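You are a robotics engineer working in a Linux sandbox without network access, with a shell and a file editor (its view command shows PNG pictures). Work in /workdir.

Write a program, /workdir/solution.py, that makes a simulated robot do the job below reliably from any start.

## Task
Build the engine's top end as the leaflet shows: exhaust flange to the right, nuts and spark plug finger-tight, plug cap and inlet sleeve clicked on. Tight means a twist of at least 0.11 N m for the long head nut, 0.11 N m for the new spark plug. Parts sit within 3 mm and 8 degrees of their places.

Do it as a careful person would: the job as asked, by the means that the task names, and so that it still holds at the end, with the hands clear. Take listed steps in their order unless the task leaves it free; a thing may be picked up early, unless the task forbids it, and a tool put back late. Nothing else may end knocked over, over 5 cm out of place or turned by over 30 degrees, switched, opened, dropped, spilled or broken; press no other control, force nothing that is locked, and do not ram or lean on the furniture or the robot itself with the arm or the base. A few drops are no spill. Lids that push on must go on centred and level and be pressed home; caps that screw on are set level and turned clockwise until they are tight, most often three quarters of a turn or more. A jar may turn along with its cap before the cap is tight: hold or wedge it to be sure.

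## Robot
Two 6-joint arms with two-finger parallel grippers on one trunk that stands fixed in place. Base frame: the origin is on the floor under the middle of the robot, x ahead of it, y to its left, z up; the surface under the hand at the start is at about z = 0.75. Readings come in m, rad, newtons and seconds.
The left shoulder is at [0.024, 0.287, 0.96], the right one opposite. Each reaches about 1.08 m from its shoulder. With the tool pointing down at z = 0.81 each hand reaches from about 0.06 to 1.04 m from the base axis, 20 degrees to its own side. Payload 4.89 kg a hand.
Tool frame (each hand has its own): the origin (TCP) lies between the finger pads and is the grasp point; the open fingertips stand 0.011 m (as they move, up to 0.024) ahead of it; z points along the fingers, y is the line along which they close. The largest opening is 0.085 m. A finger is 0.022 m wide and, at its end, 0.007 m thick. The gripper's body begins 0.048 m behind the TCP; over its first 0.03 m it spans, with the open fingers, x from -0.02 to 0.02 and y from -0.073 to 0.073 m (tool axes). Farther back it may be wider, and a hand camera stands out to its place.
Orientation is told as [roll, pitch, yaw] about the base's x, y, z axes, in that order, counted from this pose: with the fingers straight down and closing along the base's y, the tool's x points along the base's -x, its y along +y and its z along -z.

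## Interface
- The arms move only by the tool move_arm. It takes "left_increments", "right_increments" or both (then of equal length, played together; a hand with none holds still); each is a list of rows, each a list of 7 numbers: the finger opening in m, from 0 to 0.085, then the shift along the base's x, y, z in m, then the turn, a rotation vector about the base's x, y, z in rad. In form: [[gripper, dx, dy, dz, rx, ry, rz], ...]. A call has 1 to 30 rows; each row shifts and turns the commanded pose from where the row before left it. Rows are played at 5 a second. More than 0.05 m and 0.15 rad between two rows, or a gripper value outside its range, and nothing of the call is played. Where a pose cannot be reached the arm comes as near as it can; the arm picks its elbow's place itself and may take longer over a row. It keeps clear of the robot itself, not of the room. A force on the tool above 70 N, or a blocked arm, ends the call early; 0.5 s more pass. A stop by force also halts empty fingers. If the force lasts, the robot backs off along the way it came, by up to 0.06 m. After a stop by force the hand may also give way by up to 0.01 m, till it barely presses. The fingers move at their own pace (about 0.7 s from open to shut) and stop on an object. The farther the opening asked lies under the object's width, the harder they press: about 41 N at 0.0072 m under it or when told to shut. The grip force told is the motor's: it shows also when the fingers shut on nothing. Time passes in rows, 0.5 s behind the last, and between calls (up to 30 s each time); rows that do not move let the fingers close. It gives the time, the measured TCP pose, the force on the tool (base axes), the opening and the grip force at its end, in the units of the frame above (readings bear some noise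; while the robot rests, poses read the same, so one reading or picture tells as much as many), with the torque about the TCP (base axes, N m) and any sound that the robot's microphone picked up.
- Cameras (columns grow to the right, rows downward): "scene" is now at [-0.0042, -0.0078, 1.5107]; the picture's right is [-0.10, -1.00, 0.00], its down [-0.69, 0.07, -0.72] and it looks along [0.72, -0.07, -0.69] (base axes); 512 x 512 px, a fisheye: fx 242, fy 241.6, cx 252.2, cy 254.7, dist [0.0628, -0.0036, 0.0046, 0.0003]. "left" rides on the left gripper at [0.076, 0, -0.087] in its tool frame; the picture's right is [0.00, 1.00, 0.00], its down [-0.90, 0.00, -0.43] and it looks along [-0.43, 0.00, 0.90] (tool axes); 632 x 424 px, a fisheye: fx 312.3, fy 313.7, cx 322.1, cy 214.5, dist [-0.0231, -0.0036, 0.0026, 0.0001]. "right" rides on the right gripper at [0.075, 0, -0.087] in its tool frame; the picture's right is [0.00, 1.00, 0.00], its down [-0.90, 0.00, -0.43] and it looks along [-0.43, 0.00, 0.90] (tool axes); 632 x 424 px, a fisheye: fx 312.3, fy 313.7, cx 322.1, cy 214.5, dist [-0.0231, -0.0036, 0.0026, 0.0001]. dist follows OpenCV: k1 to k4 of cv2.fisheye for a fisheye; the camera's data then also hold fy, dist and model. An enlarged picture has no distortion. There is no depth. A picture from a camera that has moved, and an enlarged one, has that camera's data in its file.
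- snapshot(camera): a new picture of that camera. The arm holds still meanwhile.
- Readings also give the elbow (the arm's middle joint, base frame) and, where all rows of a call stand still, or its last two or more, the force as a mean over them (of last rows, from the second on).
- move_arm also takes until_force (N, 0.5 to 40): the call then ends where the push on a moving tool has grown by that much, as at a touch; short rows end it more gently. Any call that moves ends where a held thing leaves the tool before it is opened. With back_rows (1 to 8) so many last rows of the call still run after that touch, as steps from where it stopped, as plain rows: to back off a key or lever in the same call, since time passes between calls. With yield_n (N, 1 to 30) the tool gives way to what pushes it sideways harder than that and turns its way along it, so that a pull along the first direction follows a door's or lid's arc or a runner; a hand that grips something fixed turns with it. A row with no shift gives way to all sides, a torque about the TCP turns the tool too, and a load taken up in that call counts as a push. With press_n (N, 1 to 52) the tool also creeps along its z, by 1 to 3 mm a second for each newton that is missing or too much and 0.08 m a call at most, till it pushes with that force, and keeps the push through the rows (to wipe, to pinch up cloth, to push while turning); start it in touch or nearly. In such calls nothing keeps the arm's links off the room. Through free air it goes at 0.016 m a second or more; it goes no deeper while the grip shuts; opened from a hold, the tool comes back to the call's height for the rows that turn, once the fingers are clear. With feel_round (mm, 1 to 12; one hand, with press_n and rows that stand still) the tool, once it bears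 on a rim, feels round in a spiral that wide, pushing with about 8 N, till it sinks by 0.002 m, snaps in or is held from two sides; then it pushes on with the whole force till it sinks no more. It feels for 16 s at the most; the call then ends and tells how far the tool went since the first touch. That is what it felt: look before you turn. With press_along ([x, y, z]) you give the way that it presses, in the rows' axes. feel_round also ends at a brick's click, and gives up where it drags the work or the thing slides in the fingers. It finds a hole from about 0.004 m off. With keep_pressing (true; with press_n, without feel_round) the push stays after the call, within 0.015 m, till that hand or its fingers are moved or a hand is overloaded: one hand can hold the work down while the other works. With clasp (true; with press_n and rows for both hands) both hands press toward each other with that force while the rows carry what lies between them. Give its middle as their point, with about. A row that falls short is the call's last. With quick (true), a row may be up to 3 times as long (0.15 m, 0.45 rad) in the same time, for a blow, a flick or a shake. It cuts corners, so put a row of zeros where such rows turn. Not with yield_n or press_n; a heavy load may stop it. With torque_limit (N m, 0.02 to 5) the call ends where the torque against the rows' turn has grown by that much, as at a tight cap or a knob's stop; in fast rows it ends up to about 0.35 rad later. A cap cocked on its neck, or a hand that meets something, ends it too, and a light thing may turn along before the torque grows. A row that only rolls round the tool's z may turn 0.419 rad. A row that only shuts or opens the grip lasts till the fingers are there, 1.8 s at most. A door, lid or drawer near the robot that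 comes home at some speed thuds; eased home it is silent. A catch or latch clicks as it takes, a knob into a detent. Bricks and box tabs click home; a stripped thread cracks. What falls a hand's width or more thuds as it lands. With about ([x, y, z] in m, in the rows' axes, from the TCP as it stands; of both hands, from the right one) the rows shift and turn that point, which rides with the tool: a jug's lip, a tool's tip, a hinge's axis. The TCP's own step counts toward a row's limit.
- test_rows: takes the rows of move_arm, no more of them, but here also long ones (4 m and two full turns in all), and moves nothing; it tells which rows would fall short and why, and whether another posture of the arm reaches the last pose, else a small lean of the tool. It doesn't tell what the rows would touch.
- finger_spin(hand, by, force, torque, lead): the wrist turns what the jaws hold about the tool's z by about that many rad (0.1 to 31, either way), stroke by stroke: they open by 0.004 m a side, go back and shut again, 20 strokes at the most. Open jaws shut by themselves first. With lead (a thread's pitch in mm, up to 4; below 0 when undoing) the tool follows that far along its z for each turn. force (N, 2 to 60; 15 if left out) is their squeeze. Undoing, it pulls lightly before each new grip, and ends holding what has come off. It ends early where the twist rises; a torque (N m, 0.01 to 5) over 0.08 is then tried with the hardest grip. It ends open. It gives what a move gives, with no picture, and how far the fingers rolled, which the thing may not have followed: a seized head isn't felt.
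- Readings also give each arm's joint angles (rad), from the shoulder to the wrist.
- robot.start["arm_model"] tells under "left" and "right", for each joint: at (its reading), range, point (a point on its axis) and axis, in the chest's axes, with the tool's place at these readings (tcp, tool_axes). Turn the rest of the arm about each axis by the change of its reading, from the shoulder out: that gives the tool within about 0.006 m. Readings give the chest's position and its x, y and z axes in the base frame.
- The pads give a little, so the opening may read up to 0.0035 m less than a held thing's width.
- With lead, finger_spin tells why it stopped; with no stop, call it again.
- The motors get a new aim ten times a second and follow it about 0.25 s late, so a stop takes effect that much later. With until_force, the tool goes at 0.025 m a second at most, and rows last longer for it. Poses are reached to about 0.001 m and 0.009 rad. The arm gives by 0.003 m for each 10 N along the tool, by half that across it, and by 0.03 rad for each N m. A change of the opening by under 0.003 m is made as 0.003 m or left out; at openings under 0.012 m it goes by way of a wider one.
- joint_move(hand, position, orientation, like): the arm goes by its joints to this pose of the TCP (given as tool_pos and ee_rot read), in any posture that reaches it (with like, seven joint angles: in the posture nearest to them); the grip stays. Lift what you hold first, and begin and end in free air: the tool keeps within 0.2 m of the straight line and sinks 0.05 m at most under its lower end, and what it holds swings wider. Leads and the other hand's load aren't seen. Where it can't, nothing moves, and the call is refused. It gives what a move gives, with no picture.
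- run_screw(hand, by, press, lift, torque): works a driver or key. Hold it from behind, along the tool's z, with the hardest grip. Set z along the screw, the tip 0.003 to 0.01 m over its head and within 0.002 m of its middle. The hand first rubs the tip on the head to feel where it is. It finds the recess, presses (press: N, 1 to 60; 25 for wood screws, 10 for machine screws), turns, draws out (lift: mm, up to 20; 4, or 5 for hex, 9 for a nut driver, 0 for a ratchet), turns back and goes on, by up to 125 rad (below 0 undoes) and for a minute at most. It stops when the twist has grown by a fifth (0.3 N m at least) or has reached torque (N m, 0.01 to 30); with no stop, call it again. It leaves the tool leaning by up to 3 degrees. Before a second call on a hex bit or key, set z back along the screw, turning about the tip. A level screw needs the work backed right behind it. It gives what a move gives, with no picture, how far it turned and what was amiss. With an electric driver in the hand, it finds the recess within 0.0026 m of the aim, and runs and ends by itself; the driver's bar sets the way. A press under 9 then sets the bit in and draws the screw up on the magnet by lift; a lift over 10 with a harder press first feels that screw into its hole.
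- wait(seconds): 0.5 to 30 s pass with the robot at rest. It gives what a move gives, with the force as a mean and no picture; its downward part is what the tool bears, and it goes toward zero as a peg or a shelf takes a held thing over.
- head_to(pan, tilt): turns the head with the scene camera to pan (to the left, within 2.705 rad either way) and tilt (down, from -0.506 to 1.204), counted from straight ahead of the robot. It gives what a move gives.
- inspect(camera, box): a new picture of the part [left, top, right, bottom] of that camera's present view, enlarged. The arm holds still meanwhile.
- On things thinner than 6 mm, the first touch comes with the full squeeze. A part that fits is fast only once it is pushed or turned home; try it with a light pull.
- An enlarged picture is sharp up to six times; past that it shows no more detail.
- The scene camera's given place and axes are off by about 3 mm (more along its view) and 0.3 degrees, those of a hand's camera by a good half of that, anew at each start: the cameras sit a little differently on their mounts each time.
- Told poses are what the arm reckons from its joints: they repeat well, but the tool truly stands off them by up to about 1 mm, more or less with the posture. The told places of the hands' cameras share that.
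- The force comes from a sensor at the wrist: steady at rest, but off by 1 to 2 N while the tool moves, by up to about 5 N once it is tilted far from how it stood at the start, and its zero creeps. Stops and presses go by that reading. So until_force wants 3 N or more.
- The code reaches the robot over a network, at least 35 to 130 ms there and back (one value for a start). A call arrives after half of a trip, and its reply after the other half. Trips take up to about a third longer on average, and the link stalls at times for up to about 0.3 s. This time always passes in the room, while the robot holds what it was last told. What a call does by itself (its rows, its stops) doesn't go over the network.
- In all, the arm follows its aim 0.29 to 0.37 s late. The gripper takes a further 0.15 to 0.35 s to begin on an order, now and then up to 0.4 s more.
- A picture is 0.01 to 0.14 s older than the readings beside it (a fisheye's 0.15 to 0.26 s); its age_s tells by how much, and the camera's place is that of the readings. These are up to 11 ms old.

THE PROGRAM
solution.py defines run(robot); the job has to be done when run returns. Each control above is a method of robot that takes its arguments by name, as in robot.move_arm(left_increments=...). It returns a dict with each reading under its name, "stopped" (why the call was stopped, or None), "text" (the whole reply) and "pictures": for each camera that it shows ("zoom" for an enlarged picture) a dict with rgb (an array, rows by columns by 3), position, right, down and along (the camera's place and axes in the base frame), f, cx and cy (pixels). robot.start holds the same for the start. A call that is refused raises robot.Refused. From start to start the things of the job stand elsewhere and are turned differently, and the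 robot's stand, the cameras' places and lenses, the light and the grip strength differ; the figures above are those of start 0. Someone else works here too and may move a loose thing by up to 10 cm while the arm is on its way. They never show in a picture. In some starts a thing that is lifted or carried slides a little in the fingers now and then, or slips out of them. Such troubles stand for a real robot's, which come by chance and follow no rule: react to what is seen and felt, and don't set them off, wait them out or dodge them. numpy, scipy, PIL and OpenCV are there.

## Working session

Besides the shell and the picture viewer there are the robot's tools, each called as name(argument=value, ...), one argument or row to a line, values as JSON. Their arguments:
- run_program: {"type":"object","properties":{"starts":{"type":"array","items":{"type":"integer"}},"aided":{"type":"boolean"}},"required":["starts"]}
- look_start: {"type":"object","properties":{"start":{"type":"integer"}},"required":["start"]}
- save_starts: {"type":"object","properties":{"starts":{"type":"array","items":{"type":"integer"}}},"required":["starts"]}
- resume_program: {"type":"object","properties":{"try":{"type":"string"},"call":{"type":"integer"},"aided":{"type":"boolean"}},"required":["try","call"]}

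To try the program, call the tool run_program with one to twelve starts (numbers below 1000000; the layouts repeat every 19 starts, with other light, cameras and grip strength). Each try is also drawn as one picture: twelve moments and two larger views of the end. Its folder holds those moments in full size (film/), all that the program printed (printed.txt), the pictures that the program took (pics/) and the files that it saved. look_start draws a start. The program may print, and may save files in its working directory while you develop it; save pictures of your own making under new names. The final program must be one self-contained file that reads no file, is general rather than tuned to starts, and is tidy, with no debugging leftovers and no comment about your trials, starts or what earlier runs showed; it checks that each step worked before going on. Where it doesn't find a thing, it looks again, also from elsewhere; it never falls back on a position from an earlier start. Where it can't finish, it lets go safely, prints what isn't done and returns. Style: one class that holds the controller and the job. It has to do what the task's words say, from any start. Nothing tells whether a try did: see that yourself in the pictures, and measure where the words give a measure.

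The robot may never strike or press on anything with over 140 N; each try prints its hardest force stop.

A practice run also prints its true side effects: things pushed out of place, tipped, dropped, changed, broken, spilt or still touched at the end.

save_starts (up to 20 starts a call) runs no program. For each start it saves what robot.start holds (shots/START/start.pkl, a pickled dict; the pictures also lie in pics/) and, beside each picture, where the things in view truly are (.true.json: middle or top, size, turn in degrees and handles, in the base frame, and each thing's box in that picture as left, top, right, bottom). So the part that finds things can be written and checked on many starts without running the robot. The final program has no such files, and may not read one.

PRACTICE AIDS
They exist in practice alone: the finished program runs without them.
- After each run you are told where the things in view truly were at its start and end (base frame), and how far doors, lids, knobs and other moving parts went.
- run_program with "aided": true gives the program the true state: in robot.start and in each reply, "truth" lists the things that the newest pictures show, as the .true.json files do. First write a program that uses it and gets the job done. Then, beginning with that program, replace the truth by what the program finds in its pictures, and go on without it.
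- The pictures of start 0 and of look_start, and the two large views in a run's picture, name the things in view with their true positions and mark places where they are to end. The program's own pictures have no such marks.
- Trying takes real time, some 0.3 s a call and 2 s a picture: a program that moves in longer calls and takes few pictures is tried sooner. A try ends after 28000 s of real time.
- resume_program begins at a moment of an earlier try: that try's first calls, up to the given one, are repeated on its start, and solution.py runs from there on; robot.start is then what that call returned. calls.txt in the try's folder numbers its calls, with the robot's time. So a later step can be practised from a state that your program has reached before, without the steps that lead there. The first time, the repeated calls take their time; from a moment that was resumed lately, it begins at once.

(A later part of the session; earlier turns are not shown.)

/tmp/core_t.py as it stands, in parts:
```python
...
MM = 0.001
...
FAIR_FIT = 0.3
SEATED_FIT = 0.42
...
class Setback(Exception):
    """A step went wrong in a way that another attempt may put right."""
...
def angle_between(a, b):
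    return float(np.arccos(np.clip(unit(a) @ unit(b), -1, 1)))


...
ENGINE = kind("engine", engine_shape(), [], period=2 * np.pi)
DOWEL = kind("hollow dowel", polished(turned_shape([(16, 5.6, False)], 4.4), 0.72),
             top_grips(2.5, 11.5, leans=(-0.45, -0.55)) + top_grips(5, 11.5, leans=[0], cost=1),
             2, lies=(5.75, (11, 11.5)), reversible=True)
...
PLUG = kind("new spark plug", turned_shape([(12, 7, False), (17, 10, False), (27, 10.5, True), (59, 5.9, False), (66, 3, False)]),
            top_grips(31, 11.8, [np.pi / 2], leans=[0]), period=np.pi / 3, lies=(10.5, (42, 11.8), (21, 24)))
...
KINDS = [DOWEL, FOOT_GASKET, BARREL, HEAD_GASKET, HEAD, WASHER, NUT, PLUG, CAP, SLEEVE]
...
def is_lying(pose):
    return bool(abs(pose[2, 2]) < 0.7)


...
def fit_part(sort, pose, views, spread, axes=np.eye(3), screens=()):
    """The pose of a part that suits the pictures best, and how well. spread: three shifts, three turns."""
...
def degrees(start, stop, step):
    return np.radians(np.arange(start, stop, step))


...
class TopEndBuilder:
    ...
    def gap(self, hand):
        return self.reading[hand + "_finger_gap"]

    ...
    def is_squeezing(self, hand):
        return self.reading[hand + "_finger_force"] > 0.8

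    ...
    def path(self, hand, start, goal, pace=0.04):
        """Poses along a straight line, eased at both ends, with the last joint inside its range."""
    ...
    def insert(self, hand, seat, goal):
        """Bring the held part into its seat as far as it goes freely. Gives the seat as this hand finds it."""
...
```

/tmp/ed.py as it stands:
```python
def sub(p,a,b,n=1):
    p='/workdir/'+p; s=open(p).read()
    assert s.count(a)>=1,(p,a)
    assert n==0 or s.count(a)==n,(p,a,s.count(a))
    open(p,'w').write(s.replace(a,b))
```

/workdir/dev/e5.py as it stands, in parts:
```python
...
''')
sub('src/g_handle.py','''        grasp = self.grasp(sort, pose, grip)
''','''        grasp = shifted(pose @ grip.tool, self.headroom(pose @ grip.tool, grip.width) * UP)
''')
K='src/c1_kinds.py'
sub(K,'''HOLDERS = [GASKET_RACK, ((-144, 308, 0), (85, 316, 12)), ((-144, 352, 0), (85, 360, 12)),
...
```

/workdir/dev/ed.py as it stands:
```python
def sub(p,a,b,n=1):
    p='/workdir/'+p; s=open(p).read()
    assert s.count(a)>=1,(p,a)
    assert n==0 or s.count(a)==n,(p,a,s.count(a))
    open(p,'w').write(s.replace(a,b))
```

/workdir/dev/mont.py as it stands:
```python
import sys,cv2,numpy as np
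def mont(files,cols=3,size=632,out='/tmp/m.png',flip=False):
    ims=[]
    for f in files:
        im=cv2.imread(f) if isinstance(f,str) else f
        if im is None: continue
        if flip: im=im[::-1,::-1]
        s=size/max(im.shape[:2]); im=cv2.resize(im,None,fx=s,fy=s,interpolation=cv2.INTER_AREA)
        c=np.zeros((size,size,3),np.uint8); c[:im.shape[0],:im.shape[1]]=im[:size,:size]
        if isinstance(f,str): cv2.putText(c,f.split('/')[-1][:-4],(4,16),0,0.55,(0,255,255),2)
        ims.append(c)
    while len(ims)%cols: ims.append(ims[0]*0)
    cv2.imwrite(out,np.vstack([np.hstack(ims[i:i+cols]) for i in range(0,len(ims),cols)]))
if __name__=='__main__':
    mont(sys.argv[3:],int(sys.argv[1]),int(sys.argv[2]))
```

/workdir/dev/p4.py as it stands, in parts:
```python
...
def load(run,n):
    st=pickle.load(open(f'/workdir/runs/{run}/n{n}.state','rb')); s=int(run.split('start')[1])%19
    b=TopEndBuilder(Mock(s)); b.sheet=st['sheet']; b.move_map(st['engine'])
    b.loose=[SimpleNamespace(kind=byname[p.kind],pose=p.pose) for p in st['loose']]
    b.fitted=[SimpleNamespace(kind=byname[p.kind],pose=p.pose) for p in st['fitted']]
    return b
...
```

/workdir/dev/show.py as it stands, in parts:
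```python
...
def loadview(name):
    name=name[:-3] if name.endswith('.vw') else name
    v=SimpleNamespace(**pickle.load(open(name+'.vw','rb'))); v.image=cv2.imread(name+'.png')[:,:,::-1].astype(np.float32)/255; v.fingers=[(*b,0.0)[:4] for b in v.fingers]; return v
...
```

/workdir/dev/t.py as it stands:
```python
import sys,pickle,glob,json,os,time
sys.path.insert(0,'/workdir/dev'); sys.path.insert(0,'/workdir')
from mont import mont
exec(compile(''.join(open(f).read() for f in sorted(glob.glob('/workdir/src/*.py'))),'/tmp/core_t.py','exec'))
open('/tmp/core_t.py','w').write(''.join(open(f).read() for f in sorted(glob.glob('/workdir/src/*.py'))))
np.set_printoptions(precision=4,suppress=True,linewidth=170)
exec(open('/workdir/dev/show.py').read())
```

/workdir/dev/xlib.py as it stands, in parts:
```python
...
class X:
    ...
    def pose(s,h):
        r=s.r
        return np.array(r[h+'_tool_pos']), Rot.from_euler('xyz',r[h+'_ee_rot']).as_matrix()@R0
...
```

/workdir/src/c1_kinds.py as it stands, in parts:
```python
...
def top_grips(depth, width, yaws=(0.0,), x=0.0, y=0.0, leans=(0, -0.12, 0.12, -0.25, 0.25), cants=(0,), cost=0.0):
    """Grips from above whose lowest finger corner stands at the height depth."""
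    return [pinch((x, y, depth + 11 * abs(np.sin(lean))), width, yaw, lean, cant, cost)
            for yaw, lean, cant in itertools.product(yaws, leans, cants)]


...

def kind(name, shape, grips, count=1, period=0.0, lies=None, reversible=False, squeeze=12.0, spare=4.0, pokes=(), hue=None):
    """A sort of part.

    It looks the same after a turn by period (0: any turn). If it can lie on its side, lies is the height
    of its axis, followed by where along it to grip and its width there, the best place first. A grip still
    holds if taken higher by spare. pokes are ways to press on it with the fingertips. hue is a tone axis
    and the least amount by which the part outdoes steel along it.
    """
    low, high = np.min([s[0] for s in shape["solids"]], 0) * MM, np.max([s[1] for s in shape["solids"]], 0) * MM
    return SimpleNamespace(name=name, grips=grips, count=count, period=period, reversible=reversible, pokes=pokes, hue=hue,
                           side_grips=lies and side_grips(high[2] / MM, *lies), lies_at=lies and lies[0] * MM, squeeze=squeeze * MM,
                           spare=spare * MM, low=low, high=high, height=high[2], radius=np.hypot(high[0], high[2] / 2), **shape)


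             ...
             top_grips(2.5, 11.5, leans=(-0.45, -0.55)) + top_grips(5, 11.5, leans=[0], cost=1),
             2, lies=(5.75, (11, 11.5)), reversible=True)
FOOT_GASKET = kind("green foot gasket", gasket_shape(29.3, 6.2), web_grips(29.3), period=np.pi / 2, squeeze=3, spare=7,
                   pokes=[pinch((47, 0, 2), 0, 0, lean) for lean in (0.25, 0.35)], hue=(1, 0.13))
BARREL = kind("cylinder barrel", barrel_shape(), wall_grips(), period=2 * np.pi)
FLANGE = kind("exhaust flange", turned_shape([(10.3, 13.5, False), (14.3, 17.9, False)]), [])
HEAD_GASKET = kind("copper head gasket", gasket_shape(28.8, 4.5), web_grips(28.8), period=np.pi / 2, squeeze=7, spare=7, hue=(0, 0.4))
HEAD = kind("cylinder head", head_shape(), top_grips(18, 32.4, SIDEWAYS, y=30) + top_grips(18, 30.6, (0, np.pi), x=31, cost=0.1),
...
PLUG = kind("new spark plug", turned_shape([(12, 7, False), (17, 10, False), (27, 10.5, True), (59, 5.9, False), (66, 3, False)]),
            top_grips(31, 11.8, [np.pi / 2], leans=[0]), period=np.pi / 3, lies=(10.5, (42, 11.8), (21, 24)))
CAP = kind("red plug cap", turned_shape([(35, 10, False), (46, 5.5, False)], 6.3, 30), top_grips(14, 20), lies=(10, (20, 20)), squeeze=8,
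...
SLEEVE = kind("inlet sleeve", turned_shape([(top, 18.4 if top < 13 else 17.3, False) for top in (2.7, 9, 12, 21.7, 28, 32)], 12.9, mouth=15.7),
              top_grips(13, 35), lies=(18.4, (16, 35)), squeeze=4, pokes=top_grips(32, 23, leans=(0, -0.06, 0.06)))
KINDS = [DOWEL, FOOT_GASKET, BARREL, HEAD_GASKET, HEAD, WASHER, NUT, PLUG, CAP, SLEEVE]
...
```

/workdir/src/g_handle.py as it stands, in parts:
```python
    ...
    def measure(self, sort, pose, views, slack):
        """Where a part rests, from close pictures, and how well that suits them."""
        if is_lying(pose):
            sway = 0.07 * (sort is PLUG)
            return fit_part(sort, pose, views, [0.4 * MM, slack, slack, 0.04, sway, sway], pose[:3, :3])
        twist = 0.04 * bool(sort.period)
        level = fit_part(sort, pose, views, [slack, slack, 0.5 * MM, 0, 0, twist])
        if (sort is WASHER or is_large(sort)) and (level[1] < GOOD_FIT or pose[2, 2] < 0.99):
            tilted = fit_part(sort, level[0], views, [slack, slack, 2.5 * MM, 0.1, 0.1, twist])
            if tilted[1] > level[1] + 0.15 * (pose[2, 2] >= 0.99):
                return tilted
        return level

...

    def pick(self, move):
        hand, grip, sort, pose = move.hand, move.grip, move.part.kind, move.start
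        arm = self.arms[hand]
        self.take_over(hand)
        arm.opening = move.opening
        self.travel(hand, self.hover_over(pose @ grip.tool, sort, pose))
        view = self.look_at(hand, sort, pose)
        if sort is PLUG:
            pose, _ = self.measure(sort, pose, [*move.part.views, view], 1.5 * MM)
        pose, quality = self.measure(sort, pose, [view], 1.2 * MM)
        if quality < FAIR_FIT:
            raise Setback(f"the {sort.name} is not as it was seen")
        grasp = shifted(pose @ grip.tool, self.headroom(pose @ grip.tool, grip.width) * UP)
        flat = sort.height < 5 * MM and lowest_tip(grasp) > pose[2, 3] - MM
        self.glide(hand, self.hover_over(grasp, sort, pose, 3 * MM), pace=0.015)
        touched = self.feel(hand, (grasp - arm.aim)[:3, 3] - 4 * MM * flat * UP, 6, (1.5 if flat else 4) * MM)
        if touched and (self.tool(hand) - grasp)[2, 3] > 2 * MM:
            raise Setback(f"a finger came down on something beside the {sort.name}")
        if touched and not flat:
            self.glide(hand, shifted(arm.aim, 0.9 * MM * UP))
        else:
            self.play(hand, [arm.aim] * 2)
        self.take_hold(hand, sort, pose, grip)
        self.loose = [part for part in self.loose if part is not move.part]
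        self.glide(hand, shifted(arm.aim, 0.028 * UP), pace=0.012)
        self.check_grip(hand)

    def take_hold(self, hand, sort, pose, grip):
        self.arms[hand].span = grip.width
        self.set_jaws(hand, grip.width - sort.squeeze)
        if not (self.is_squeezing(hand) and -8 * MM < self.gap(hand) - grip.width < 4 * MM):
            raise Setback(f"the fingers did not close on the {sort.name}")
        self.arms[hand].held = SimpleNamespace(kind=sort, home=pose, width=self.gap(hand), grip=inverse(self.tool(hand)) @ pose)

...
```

View /tmp/m.png

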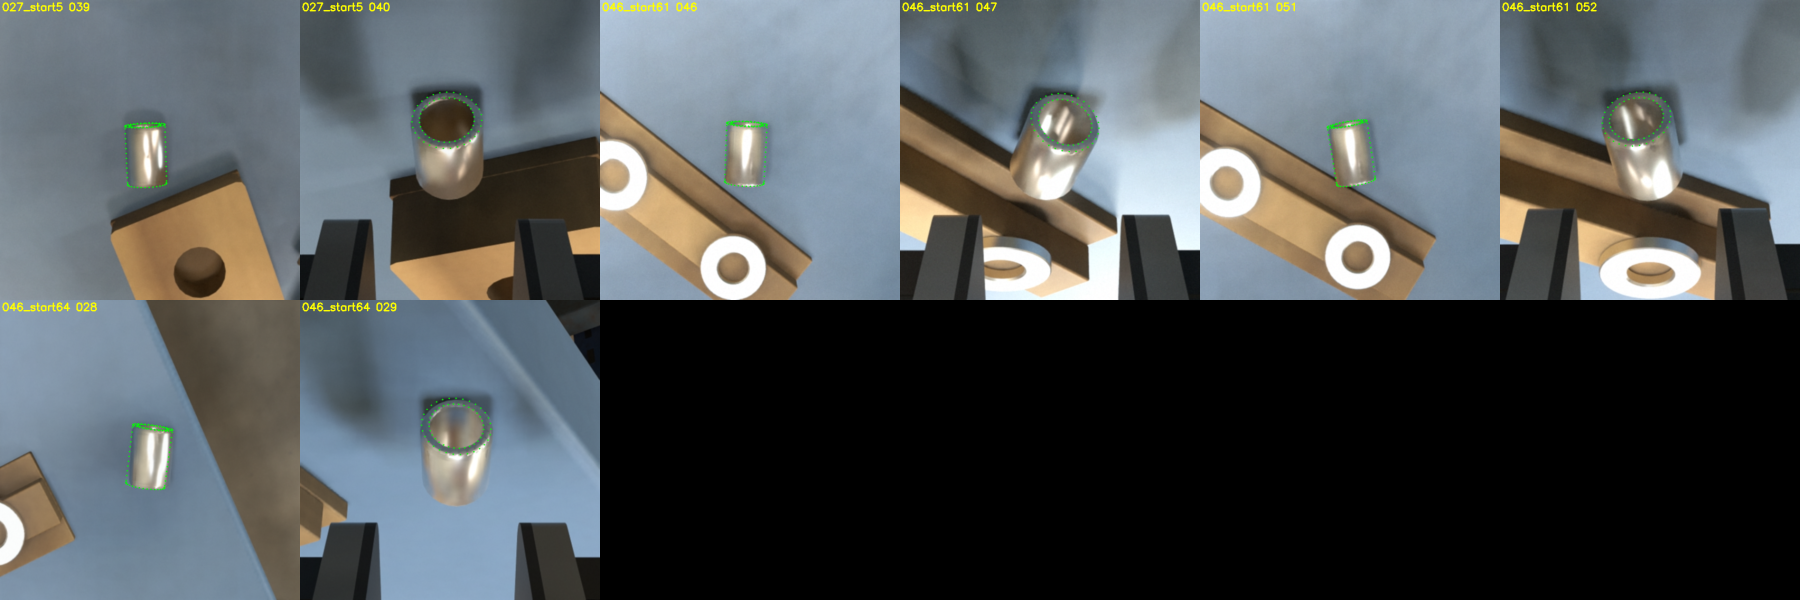

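```bash
cd /workdir/dev && cat > f5.py <<'EOF'
import glob,re,collections
good=collections.defaultdict(list); bad=collections.defaultdict(list)
for f in sorted(glob.glob('/workdir/runs/03[3569]*/printed.txt')+glob.glob('/workdir/runs/046*/printed.txt')):
    L=open(f).read().split('\n')
    for i,l in enumerate(L):
        m=re.match(r'  pick (.*) (left|right) at .* lean (\d+) w (\d+)/',l)
        if not m: continue
        q=None; ok=True; gap=None
        for j in range(i+1,min(i+14,len(L))):
            a=re.search(r'_measure q ([\d.]+)',L[j])
            if a and gap is None: q=max(q or 0,float(a.group(1)))
            g=re.search(r'jaws .* gap ([\d.]+)/',L[j])
            if g and gap is None: gap=float(g.group(1))
            if 'Trying' in L[j]: ok=False; break
            if 'check_grip' in L[j] or 'settled' in L[j] or 'until_force=3' in L[j]: break
        (good if ok else bad)[m.group(1).split()[-1]+m.group(1).split()[0][:1]+m.group(4)].append((q,gap,f.split('/')[3][-2:]))
for k in sorted(good):
    qs=sorted(q for q,g,s in good[k] if q); gs=sorted(g for q,g,s in good[k] if g)
    print(k,len(qs),'q low',qs[:5],'med',qs[len(qs)//2],'gaps',gs[:2],gs[-2:],'BAD',bad[k])
for k in bad:
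    if k not in good: print(k,'BAD',bad[k])
EOF
python3 f5.py
cat > f6.py <<'EOF'
from t import *
by={k.name:k for k in KINDS+[ENGINE]}
import collections; R=collections.defaultdict(list)
for d in sorted(glob.glob('/workdir/runs/046*')):
    for f in sorted(glob.glob(d+'/*_measure.fit')):
        F=pickle.load(open(f,'rb')); K=by[F['kind']]; st=F['start']
        if not is_lying(st) or K in (PLUG,DOWEL): continue
        v=loadview(d+'/'+F['view'])
        p,q=fit_part(K,st,[v],[.4*MM,1.2*MM,1.2*MM,2.4*MM/K.height,0,0],st[:3,:3])
        R[K.name].append((q-F['q'],np.degrees(angle_between(p[:3,2],F['end'][:3,2])),np.linalg.norm((p-F['end'])[:3,3])*1000,F['q']))
for k,r in R.items(): r=np.array(r); print(k,len(r),'dq',np.percentile(r[:,0],[0,10,50,90,100]),'deg',np.percentile(r[:,1],[50,90,100]),'mm',np.percentile(r[:,2],[50,90,100]))
EOF
python3 f6.py
```

```text
barrelc26 38 q low [0.73, 0.73, 0.76, 0.76, 0.76] med 0.81 gaps [25.5, 25.5] [26.0, 26.0] BAD [(0.09, None, '30'), (0.79, 26.0, '56'), (0.12, None, '70')]
capr20 66 q low [0.58, 0.61, 0.67, 0.7, 0.71] med 0.77 gaps [19.4, 19.5] [20.2, 20.3] BAD []
capr46 2 q low [0.67, 0.71] med 0.71 gaps [45.9, 45.9] [45.9, 45.9] BAD []
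dowelh12 81 q low [0.75, 0.83, 0.84, 0.86, 0.87] med 0.92 gaps [11.5, 11.5] [11.8, 11.8] BAD [(0, None, '57'), (0.35, 0.0, '61'), (0.48, 10.8, '61'), (0, None, '67')]
gasketc18 36 q low [0.89, 0.89, 0.9, 0.92, 0.93] med 0.96 gaps [17.8, 17.9] [18.5, 18.9] BAD [(0.17, None, '30'), (0.95, 18.0, '71')]
gasketg18 39 q low [0.8, 0.81, 0.83, 0.9, 0.91] med 0.95 gaps [17.3, 17.5] [18.0, 18.3] BAD []
headc31 3 q low [0.57, 0.59, 0.66] med 0.59 gaps [31.9, 32.0] [32.0, 32.0] BAD [(0.19, None, '30'), (0.15, None, '30')]
headc32 32 q low [0.6, 0.68, 0.7, 0.71, 0.71] med 0.75 gaps [32.0, 32.3] [32.8, 32.8] BAD [(0.19, None, '30'), (0.17, None, '30'), (0.18, None, '30'), (0.21, None, '30'), (0.13, None, '30'), (0.16, None, '30'), (0.24, None, '30'), (0.09, None, '54')]
nutl13 137 q low [0.47, 0.47, 0.47, 0.51, 0.54] med 0.67 gaps [12.7, 12.7] [13.3, 13.3] BAD [(0, None, '45'), (0, None, '51'), (0.01, None, '68')]
nutl15 139 q low [0.59, 0.61, 0.62, 0.63, 0.63] med 0.76 gaps [8.0, 13.3] [15.4, 15.4] BAD [(0.7, 15.0, '31'), (0.67, 10.0, '33'), (0.87, 9.9, '48'), (0, None, '65'), (0.73, 7.6, '67'), (0.73, 7.6, '67'), (0.75, 7.6, '67'), (0.74, 7.6, '67'), (0.72, 7.6, '67'), (0.75, 7.6, '67'), (0.71, 7.6, '67'), (0.7, 7.6, '67'), (0.74, 7.6, '67'), (0, None, '69'), (0, None, '71')]
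plugn12 61 q low [0.5, 0.51, 0.51, 0.52, 0.54] med 0.64 gaps [11.5, 11.5] [12.2, 12.2] BAD [(0.81, 12.0, '64')]
plugn24 8 q low [0.55, 0.7, 0.7, 0.74, 0.76] med 0.76 gaps [24.0, 24.0] [24.4, 24.5] BAD []
plugn66 7 q low [0.46, 0.47, 0.57, 0.57, 0.64] med 0.57 gaps [65.9, 65.9] [66.0, 66.0] BAD []
sleevei35 35 q low [0.58, 0.64, 0.69, 0.76, 0.77] med 0.8 gaps [28.8, 29.1] [32.1, 32.3] BAD [(0.8, 28.4, '25'), (0.83, 29.6, '25'), (0.82, 31.8, '38'), (0.8, 32.1, '48')]
washerh19 136 q low [0.82, 0.83, 0.85, 0.86, 0.86] med 0.89 gaps [18.6, 18.6] [18.9, 18.9] BAD []
gasketc16 BAD [(0.32, 13.7, '30')]
long head nut 118 dq [-0.111  -0.0196  0.0004  0.027   0.0792] deg [0.04   0.2814 1.025 ] mm [0.0133 0.0775 0.7613]
red plug cap 22 dq [-0.0065 -0.0045  0.      0.0052  0.0066] deg [0.0007 0.0018 0.0045] mm [0.001  0.0055 0.0078]
```

```bash
cd /workdir && python3 - <<'EOF'
import sys; sys.path.insert(0,'/workdir/dev')
from ed import sub
sub('src/g_handle.py','''            return fit_part(sort, pose, views, [0.4 * MM, slack, slack, 0.04, sway, sway], pose[:3, :3])
''','''            return fit_part(sort, pose, views, [0.4 * MM, slack, slack, 2 * slack / sort.height, sway, sway], pose[:3, :3])
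''')
sub('src/g_handle.py','''        if quality < FAIR_FIT:
            raise Setback(f"the {sort.name} is not as it was seen")
''','''        if quality < max(SEATED_FIT / self.lenience(), FAIR_FIT):
            raise Setback(f"the {sort.name} is not as it was seen")
''')
sub('src/g_handle.py','''        if not (self.is_squeezing(hand) and -8 * MM < self.gap(hand) - grip.width < 4 * MM):
            raise Setback(f"the fingers did not close on the {sort.name}")
''','''        if not self.is_squeezing(hand) or abs(self.gap(hand) - grip.width) > min(sort.misfit * self.lenience(), 8 * MM):
            raise Setback(f"the fingers did not close squarely on the {sort.name}")
''')
sub('src/g_handle.py','''    def pick(self, move):
''','''    def lenience(self):
        """A factor that eases the checks on a pick as the attempts at one step add up."""
        return max(len(self.mishaps) / 2, 1)

    def pick(self, move):
''')
sub('src/c1_kinds.py','''def kind(name, shape, grips, count=1, period=0.0, lies=None, reversible=False, squeeze=12.0, spare=4.0, pokes=(), hue=None):
''','''def kind(name, shape, grips, count=1, period=0.0, lies=None, reversible=False, squeeze=12.0, spare=4.0, misfit=2.3, pokes=(), hue=None):
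''')
sub('src/c1_kinds.py','''    holds if taken higher by spare. pokes are ways to press on it with the fingertips. hue is a tone axis
    and the least amount by which the part outdoes steel along it.
''','''    holds if taken higher by spare, and is sound if the opening is within misfit of its width. pokes are ways
    to press on it with the fingertips. hue is a tone axis and the least amount by which it outdoes steel along it.
''')
sub('src/c1_kinds.py','''                           spare=spare * MM, low=low, high=high, height=high[2], radius=np.hypot(high[0], high[2] / 2), **shape)
''','''                           spare=spare * MM, misfit=misfit * MM, low=low, high=high, height=high[2],
                           radius=np.hypot(high[0], high[2] / 2), **shape)
''')
sub('src/c1_kinds.py','''             2, lies=(5.75, (11, 11.5)), reversible=True)''','''             2, lies=(5.75, (11, 11.5)), reversible=True, misfit=0.55)''')
sub('src/c1_kinds.py','''period=np.pi / 2, squeeze=3, spare=7,
''','''period=np.pi / 2, squeeze=3, spare=7, misfit=1.7,
''')
sub('src/c1_kinds.py','''period=np.pi / 2, squeeze=7, spare=7, hue=(0, 0.4))''','''period=np.pi / 2, squeeze=7, spare=7, misfit=1.7,
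                   hue=(0, 0.4))''')
sub('src/c1_kinds.py','''lies=(10.5, (42, 11.8), (21, 24)))''','''lies=(10.5, (42, 11.8), (21, 24)), misfit=3.5)''')
sub('src/c1_kinds.py','''squeeze=4, pokes=top_grips(32''','''squeeze=4, misfit=8, pokes=top_grips(32''')
EOF
./build.sh dev/full.py; grep -n "jaws" runs/031*/printed.txt runs/038*/printed.txt | awk '{print $5,$6,$(NF-1),$NF}' | sort | uniq -c | sort -rn | head -30
```

```text
2083 solution.py
     21 jaws 25.0: gap 24.8/0.0
     16 jaws 25.0: gap 24.8/0.1
      6 jaws 38.0: 70 N
      5 jaws 38.0: gap 38.4/0.0
      5 jaws 25.0: gap 24.8/0.2
      3 jaws 31.0: 70 N
      3 jaws 15.5: gap 18.9/20.1
      3 jaws 15.5: gap 18.9/19.9
      2 jaws 4.2: gap 15.6/32.6
      2 jaws 38.0: gap 38.4/0.2
      2 jaws 31.0: gap 32.0/2.3
      2 jaws 28.0: 70 N
      2 jaws 25.0: gap 25.2/0.0
      2 jaws 21.0: gap 20.7/0.0
      2 jaws 20.9: gap 20.4/0.0
      2 jaws 20.6: gap 20.4/0.1
      2 jaws 19.2: gap 19.5/0.0
      2 jaws 19.2: 70 N
      2 jaws 17.0: gap 18.9/19.9
      2 jaws 17.0: gap 18.9/19.8
      2 jaws 17.0: gap 18.9/19.7
      2 jaws 17.0: gap 18.7/20.0
      2 jaws 17.0: gap 18.7/18.4
      2 jaws 17.0: gap 17.3/0.0
      2 jaws 15.5: gap 18.7/20.3
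      1 jaws 4.2: gap 16.1/38.1
      1 jaws 4.2: gap 16.1/37.5
      1 jaws 4.2: gap 16.1/36.9
      1 jaws 4.2: gap 16.0/32.4
      1 jaws 4.2: gap 16.0/31.9
```

run_program(
  starts=[72,73,74,75,76,77,78,79,80,81,82,83],
)

```text
start 72: the program ran to its end; ended at 2045 s after 650 calls; force stops 0; side effects: none; picture: runs/047_start72/film.png
truly, at the start (base frame, m): green foot gasket middle [0.805, 0.265, 0.763], turned -90.0 degrees; cylinder barrel middle [0.679, 0.092, 0.785], turned -27.0 degrees; copper head gasket middle [0.682, 0.265, 0.763], turned -90.0 degrees; cylinder head middle [0.833, 0.126, 0.765], turned -98.0 degrees; hollow dowel middle [0.686, -0.327, 0.758], turned -107.0 degrees; hollow dowel middle [0.859, -0.196, 0.758], turned 178.0 degrees; head washer middle [0.743, -0.218, 0.763], turned -90.0 degrees; head washer middle [0.65, -0.217, 0.763], turned -89.0 degrees; head washer middle [0.697, -0.218, 0.763], turned -90.0 degrees; head washer middle [0.789, -0.218, 0.763], turned -90.0 degrees; long head nut middle [0.608, -0.366, 0.756], turned 58.0 degrees; long head nut middle [0.722, -0.278, 0.756], turned 102.0 degrees; long head nut middle [0.909, -0.292, 0.756], turned -38.0 degrees; long head nut middle [0.777, -0.35, 0.756], turned 166.0 degrees; new spark plug middle [0.668, -0.505, 0.76], turned 174.0 degrees; red plug cap middle [0.723, -0.406, 0.76], turned 74.0 degrees
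truly, at the end (base frame, m): green foot gasket middle [0.776, -0.07, 0.799], turned -179.0 degrees; cylinder barrel middle [0.775, -0.077, 0.834], turned -89.0 degrees; copper head gasket middle [0.775, -0.07, 0.87], turned 0.0 degrees; cylinder head middle [0.775, -0.07, 0.886], turned -89.0 degrees; hollow dowel middle [0.742, -0.038, 0.806], turned 12.0 degrees; hollow dowel middle [0.808, -0.102, 0.806], turned 169.0 degrees; head washer middle [0.743, -0.037, 0.888], turned -134.0 degrees; head washer middle [0.808, -0.102, 0.888], turned -134.0 degrees; head washer middle [0.743, -0.103, 0.888], turned -45.0 degrees; head washer middle [0.807, -0.037, 0.888], turned -44.0 degrees; long head nut middle [0.808, -0.037, 0.901], turned -68.0 degrees; long head nut middle [0.742, -0.103, 0.901], turned 18.0 degrees; long head nut middle [0.808, -0.103, 0.901], turned -113.0 degrees; long head nut middle [0.742, -0.037, 0.901], turned -114.0 degrees; new spark plug middle [0.775, -0.07, 0.912], turned -18.0 degrees; red plug cap middle [0.775, -0.07, 0.942], turned -61.0 degrees
ve_measure q 0.55 d [-0.1 -0.6 -0. ] t [ 0. -0. -0.]
  pick inlet sleeve right at [  84.5 -396.3   16.1] lean 7 w 35/44 cost 0.2 -> seat
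    fit 280_sleeve_measure q 0.78 d [-0.4  0.6  0.1] t [-0. -0. -0.]
1988.1 #623 r until_force=6: tcp [  81.3 -394.7   36.7] F [ 0.4  0.  -0.8] gap 43.9/0.0 
1991.0 #625 r jaws 31.0: tcp [  81.3 -394.7   36.9] F [ 0.6 -0.3  0.2] gap 31.7/2.8 
    fit 281_engine_engine_in q 0.72 d [0.1 0.6 0. ] t [ 0.  0. -0.]
    fit 282_sleeve_check_grip q 0.75 d [ 0.6  0.2 -0.1] t [-0.  -0.3  0. ]
2005.8 #633 r settled [-0.8 -1.1 -0.4]: tcp [-84.9  -1.2  92.2] part [-82.6  -0.6  55.5] F [ 0.1 -0.6 -0.5] gap 34.8/13.1 
2007.8 #634 r until_force=5: tcp [-84.9  -0.5  88.5] part [-82.6   0.2  51.8] F [ 0.6 -0.2 -1.3] gap 34.8/13.1 stopped in row 6 (right hand): FORCE
2020.7 #635 r press_n=8 feel_round=3: tcp [-82.6   1.4  79.2] part [-80.5   1.7  42.5] F [-0.8 -0.6  0.1] gap 35.3/13.8 the right tool went since the first touch: [0.0022, 0.0014, -0.0025] | stopped in row 3 (right hand): it sank and bears again, or is held from two sides
    fit 283_sleeve_check_grip q 0.60 d [ 0.2  0.3 -0.1] t [-0.   0.7  0. ]
2022.8 #637 r jaws 40.3: tcp [-82.5   1.4  78.4] part [-80.9   2.   41.8] F [ 0.2 -0.3 -0.6] gap 40.3/0.1 
    fit 284_engine_engine_in q 1.00 d [-0.5  1.2 -0. ] t [ 0.  0. -0.]
    fit 285_sleeve_fit_in_seat q 0.64 d [1.1 0.3 0.3] t [-0.  -0.4 -0. ]
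    fit 286_sleeve_fit_in_seat q 0.62 d [ 0.3  0.3 -1.5] t [ 0.1 -0.6  0. ]
    fit 287_sleeve_fit_in_seat q 0.62 d [-0.5 -0.1 -5.1] t [-0.4 -1.  -0. ]
  SEAT inlet sleeve (array([1.2, 0.3, 0.3]), np.float64(0.4))
2031.4 #642 r until_force=4: tcp [-81.3  -0.3 100.6] F [-0.1  0.3  0.7] gap 23.5/0.0 stopped in row 8 (right hand): FORCE
2033.2 #643 r press_n=15: tcp [-81.1  -0.2 100.4] F [-3.  -1.3 14. ] gap 24.0/0.7 
2035.0 #644 r press_n=28: tcp [-81.5  -0.2  99.5] F [-7.9 -3.4 26.8] gap 24.5/3.2 heard: snap
2036.4 #645 r press_n=1: tcp [-81.5  -0.5  99.6] F [ 0.1 -0.4  2.3] gap 23.5/0.9 
2037.4 #646 r : tcp [-81.8  -0.4 110.8] F [ 0.5  0.7 -1. ] gap 23.3/0.1 stopped in row 3 (right hand): the held thing left the tool
    fit 288_engine_engine_in q 1.00 d [-0.8  1.1 -0.1] t [ 0.  0. -0.]
    fit 289_sleeve_fit_in_seat q 0.63 d [0.4 0.1 0.1] t [-0.  -0.4 -0. ]
    fit 290_sleeve_fit_in_seat q 0.60 d [ 0.   0.1 -2.8] t [ 0.2 -0.6  0. ]
    fit 291_sleeve_fit_in_seat q 0.55 d [-0.9 -0.3 -6.4] t [-1.  -0.5 -0. ]
  SEAT inlet sleeve (array([0.5, 0.1, 0.1]), np.float64(0.4))
The top end is built.

start 73: the program ran to its end; ended at 1961 s after 661 calls; force stops 0; side effects: none; picture: runs/047_start73/film.png
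truly, at the start (base frame, m): green foot gasket middle [0.805, 0.265, 0.763], turned -90.0 degrees; cylinder barrel middle [0.679, 0.116, 0.785], turned 158.0 degrees; copper head gasket middle [0.682, 0.265, 0.763], turned -90.0 degrees; cylinder head middle [0.845, 0.113, 0.765], turned -45.0 degrees; hollow dowel middle [0.827, -0.282, 0.758], turned -125.0 degrees; hollow dowel middle [0.793, -0.335, 0.758], turned -29.0 degrees; head washer middle [0.743, -0.218, 0.763], turned -90.0 degrees; head washer middle [0.651, -0.218, 0.763], turned -90.0 degrees; head washer middle [0.697, -0.218, 0.763], turned -90.0 degrees; head washer middle [0.789, -0.218, 0.763], turned -90.0 degrees; long head nut middle [0.629, -0.274, 0.756], turned -23.0 degrees; long head nut middle [0.672, -0.306, 0.756], turned 109.0 degrees; long head nut middle [0.903, -0.148, 0.756], turned 158.0 degrees; long head nut middle [0.766, -0.181, 0.756], turned -158.0 degrees; new spark plug middle [0.698, -0.406, 0.76], turned -14.0 degrees; red plug cap middle [0.88, -0.309, 0.76], turned 91.0 degrees
truly, at the end (base frame, m): green foot gasket middle [0.775, -0.07, 0.799], turned -180.0 degrees; cylinder barrel middle [0.775, -0.077, 0.834], turned -90.0 degrees; copper head gasket middle [0.775, -0.07, 0.87], turned 180.0 degrees; cylinder head middle [0.775, -0.07, 0.886], turned -90.0 degrees; hollow dowel middle [0.808, -0.102, 0.806], turned -154.0 degrees; hollow dowel middle [0.743, -0.038, 0.806], turned 31.0 degrees; head washer middle [0.743, -0.037, 0.888], turned -135.0 degrees; head washer middle [0.807, -0.037, 0.888], turned -45.0 degrees; head washer middle [0.743, -0.102, 0.888], turned -41.0 degrees; long head nut middle [0.742, -0.103, 0.901], turned -101.0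 degrees; long head nut middle [0.808, -0.037, 0.901], turned -66.0 degrees; new spark plug middle [0.775, -0.07, 0.912], turned -144.0 degrees; red plug cap middle [0.775, -0.07, 0.942], turned -75.0 degrees; inlet sleeve middle [0.693, -0.07, 0.81], turned 173.0 degrees
leeve_measure q 0.85 d [ 0.6 -0.7  0.1] t [-0. -0.  0.]
    fit 313_sleeve_measure q 0.54 d [ 1.6 -1.1 -0. ] t [-0. -0.  0.]
  pick inlet sleeve right at [  -7.2 -315.6   16.1] lean 7 w 35/44 cost 0.2 -> seat
    fit 314_sleeve_measure q 0.82 d [-0.3  0.2  0.1] t [-0. -0. -0.]
1911.1 #635 r until_force=6: tcp [ -10.  -315.1   38.2] F [-0.4 -0.6 -0.6] gap 43.7/0.1 
1913.8 #637 r jaws 31.0: tcp [ -10.  -315.    38.6] F [-0.3 -1.3 -0.2] gap 31.5/2.3 
    fit 315_engine_engine_in q 0.89 d [1.4 0.2 0.1] t [ 0.  0. -0.]
    fit 316_sleeve_check_grip q 0.63 d [-0.1 -0.3 -0.2] t [-0.  -0.4  0. ]
1926.3 #645 r settled [-0.3  0.5 -0.5]: tcp [-83.1  -0.1  93.5] part [-80.8   0.4  55.4] F [ 0.5 -1.2 -1.8] gap 34.7/10.9 
1928.1 #646 r until_force=5: tcp [-83.1  -0.3  90.5] part [-80.9   0.2  52.4] F [-0.2 -1.5 -1.3] gap 34.7/11.3 stopped in row 6 (right hand): FORCE
1939.1 #647 r press_n=8 feel_round=3: tcp [-84.7  -0.4  80.1] part [-82.6  -0.1  42. ] F [ 0.  -0.4 -0.1] gap 34.7/10.8 the right tool went since the first touch: [-0.0014, -0.0001, -0.0034] | stopped in row 3 (right hand): it sank and bears again, or is held from two sides
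    fit 317_sleeve_check_grip q 0.53 d [-2.2 -0.1 -1.2] t [-0.   0.5  0. ]
    fit 318_sleeve_check_grip q 0.58 d [-1.4 -0.  -2.9] t [-0.1 -0.2  0. ]
1941.1 #649 r jaws 39.7: tcp [-84.7  -0.4  80.2] part [-80.7   0.3  43.5] F [ 0.  -0.4 -0.8] gap 40.0/0.1 
    fit 319_engine_engine_in q 1.00 d [-0.3 -0.1 -0.1] t [-0. -0.  0.]
    fit 320_sleeve_fit_in_seat q 0.64 d [0.9 0.4 0.2] t [-0.3 -0.5 -0. ]
    fit 321_sleeve_fit_in_seat q 0.66 d [ 0.2  0.4 -2. ] t [-0.3 -0.7 -0. ]
  SEAT inlet sleeve (array([1. , 0.4, 0.2]), np.float64(0.6))
1949.2 #654 r until_force=4: tcp [-82.1  -0.1 100.5] F [-0.2 -1.1  0.8] gap 23.2/0.1 stopped in row 9 (right hand): FORCE
1950.9 #655 r press_n=15: tcp [-81.9   0.1 100.2] F [-3.8 -2.9 15.8] gap 23.7/1.4 
1952.6 #656 r press_n=28: tcp [-82.    0.2  99.2] F [-6.8 -4.  28. ] gap 24.4/4.0 heard: snap
1954.0 #657 r press_n=1: tcp [-82.   -0.3  99.4] F [ 0.  -0.9 -0.2] gap 23.2/0.1 stopped in row 3 (right hand): the held thing left the tool
    fit 322_engine_engine_in q 0.69 d [-0.1 -0.1 -0.1] t [-0. -0. -0.]
    fit 323_sleeve_fit_in_seat q 0.64 d [0.4 0.2 0.1] t [-0.3 -0.6 -0. ]
    fit 324_sleeve_fit_in_seat q 0.62 d [ 0.2  0.2 -3.2] t [-0.2 -0.7 -0. ]
    fit 325_sleeve_fit_in_seat q 0.56 d [-1.2 -0.1 -5.5] t [-0.7 -0.7 -0. ]
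  SEAT inlet sleeve (array([0.6, 0.1, 0.1]), np.float64(0.6))
The top end is built.

start 74: the program ran to its end; ended at 682 s after 254 calls; force stops 0; side effects: none; picture: runs/047_start74/film.png
truly, at the start (base frame, m): green foot gasket middle [0.805, 0.265, 0.763], turned -90.0 degrees; cylinder barrel middle [0.67, 0.079, 0.785], turned -94.0 degrees; copper head gasket middle [0.682, 0.265, 0.763], turned -90.0 degrees; cylinder head middle [0.843, 0.126, 0.765], turned -113.0 degrees; hollow dowel middle [0.833, -0.376, 0.758], turned -115.0 degrees; head washer middle [0.743, -0.218, 0.763], turned -90.0 degrees; head washer middle [0.651, -0.218, 0.763], turned -90.0 degrees; head washer middle [0.697, -0.218, 0.763], turned -90.0 degrees; head washer middle [0.789, -0.218, 0.763], turned -90.0 degrees; long head nut middle [0.69, -0.326, 0.756], turned 39.0 degrees; long head nut middle [0.666, -0.275, 0.756], turned 125.0 degrees; long head nut middle [0.927, -0.274, 0.756], turned -2.0 degrees; long head nut middle [0.92, -0.169, 0.756], turned 64.0 degrees; new spark plug middle [0.756, -0.324, 0.76], turned 149.0 degrees; red plug cap middle [0.889, -0.35, 0.76], turned 32.0 degrees; inlet sleeve middle [0.756, -0.518, 0.766], turned 159.0 degrees
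truly, at the end (base frame, m): 
84.1] F [-0.3 -0.2  0.3] gap 28.3/0.1 
    stock 062 at [54. 66.] + -
    stock 063 at [120. -10.] + nut[131, -91]1.6 -
    stock 064 at [ 120. -210.] + - nut[131, -91]1.6 washer[14, -148]1.9
    stock 065 at [ 120. -410.] + -
    stock 066 at [-100. -410.] + -
    stock 067 at [-100. -210.] + washer[15, -148]1.7 -
    stock 068 at [-100.  -10.] + -
    stock 069 at [-100.  220.] + -
    stock 070 at [-100.  380.] + -
    stock 071 at [120. 380.] + -
    stock 072 at [120. 220.] + head[76, 210]2.3 - head[70, 198]2.2
    stock 073 at [54. 66.] + -
    stock 074 at [100. -60.] + -
    stock 075 at [-80. -60.] + -
    stock 076 at [ -80. -260.] + -
    stock 077 at [ 100. -260.] + -
    stock 078 at [ 100. -460.] + -
    stock 079 at [ -80. -460.] + -
    stock 080 at [-80. 170.] + -
    stock 081 at [-80. 330.] + -
    stock 082 at [100. 330.] + -
    stock 083 at [100. 170.] + -
    stock 084 at [54. 66.] + -
    stock 085 at [120. -10.] + nut[131, -91]1.6 -
    stock 086 at [ 120. -210.] + - nut[131, -91]1.6 washer[15, -148]2.0
    stock 087 at [ 120. -410.] + -
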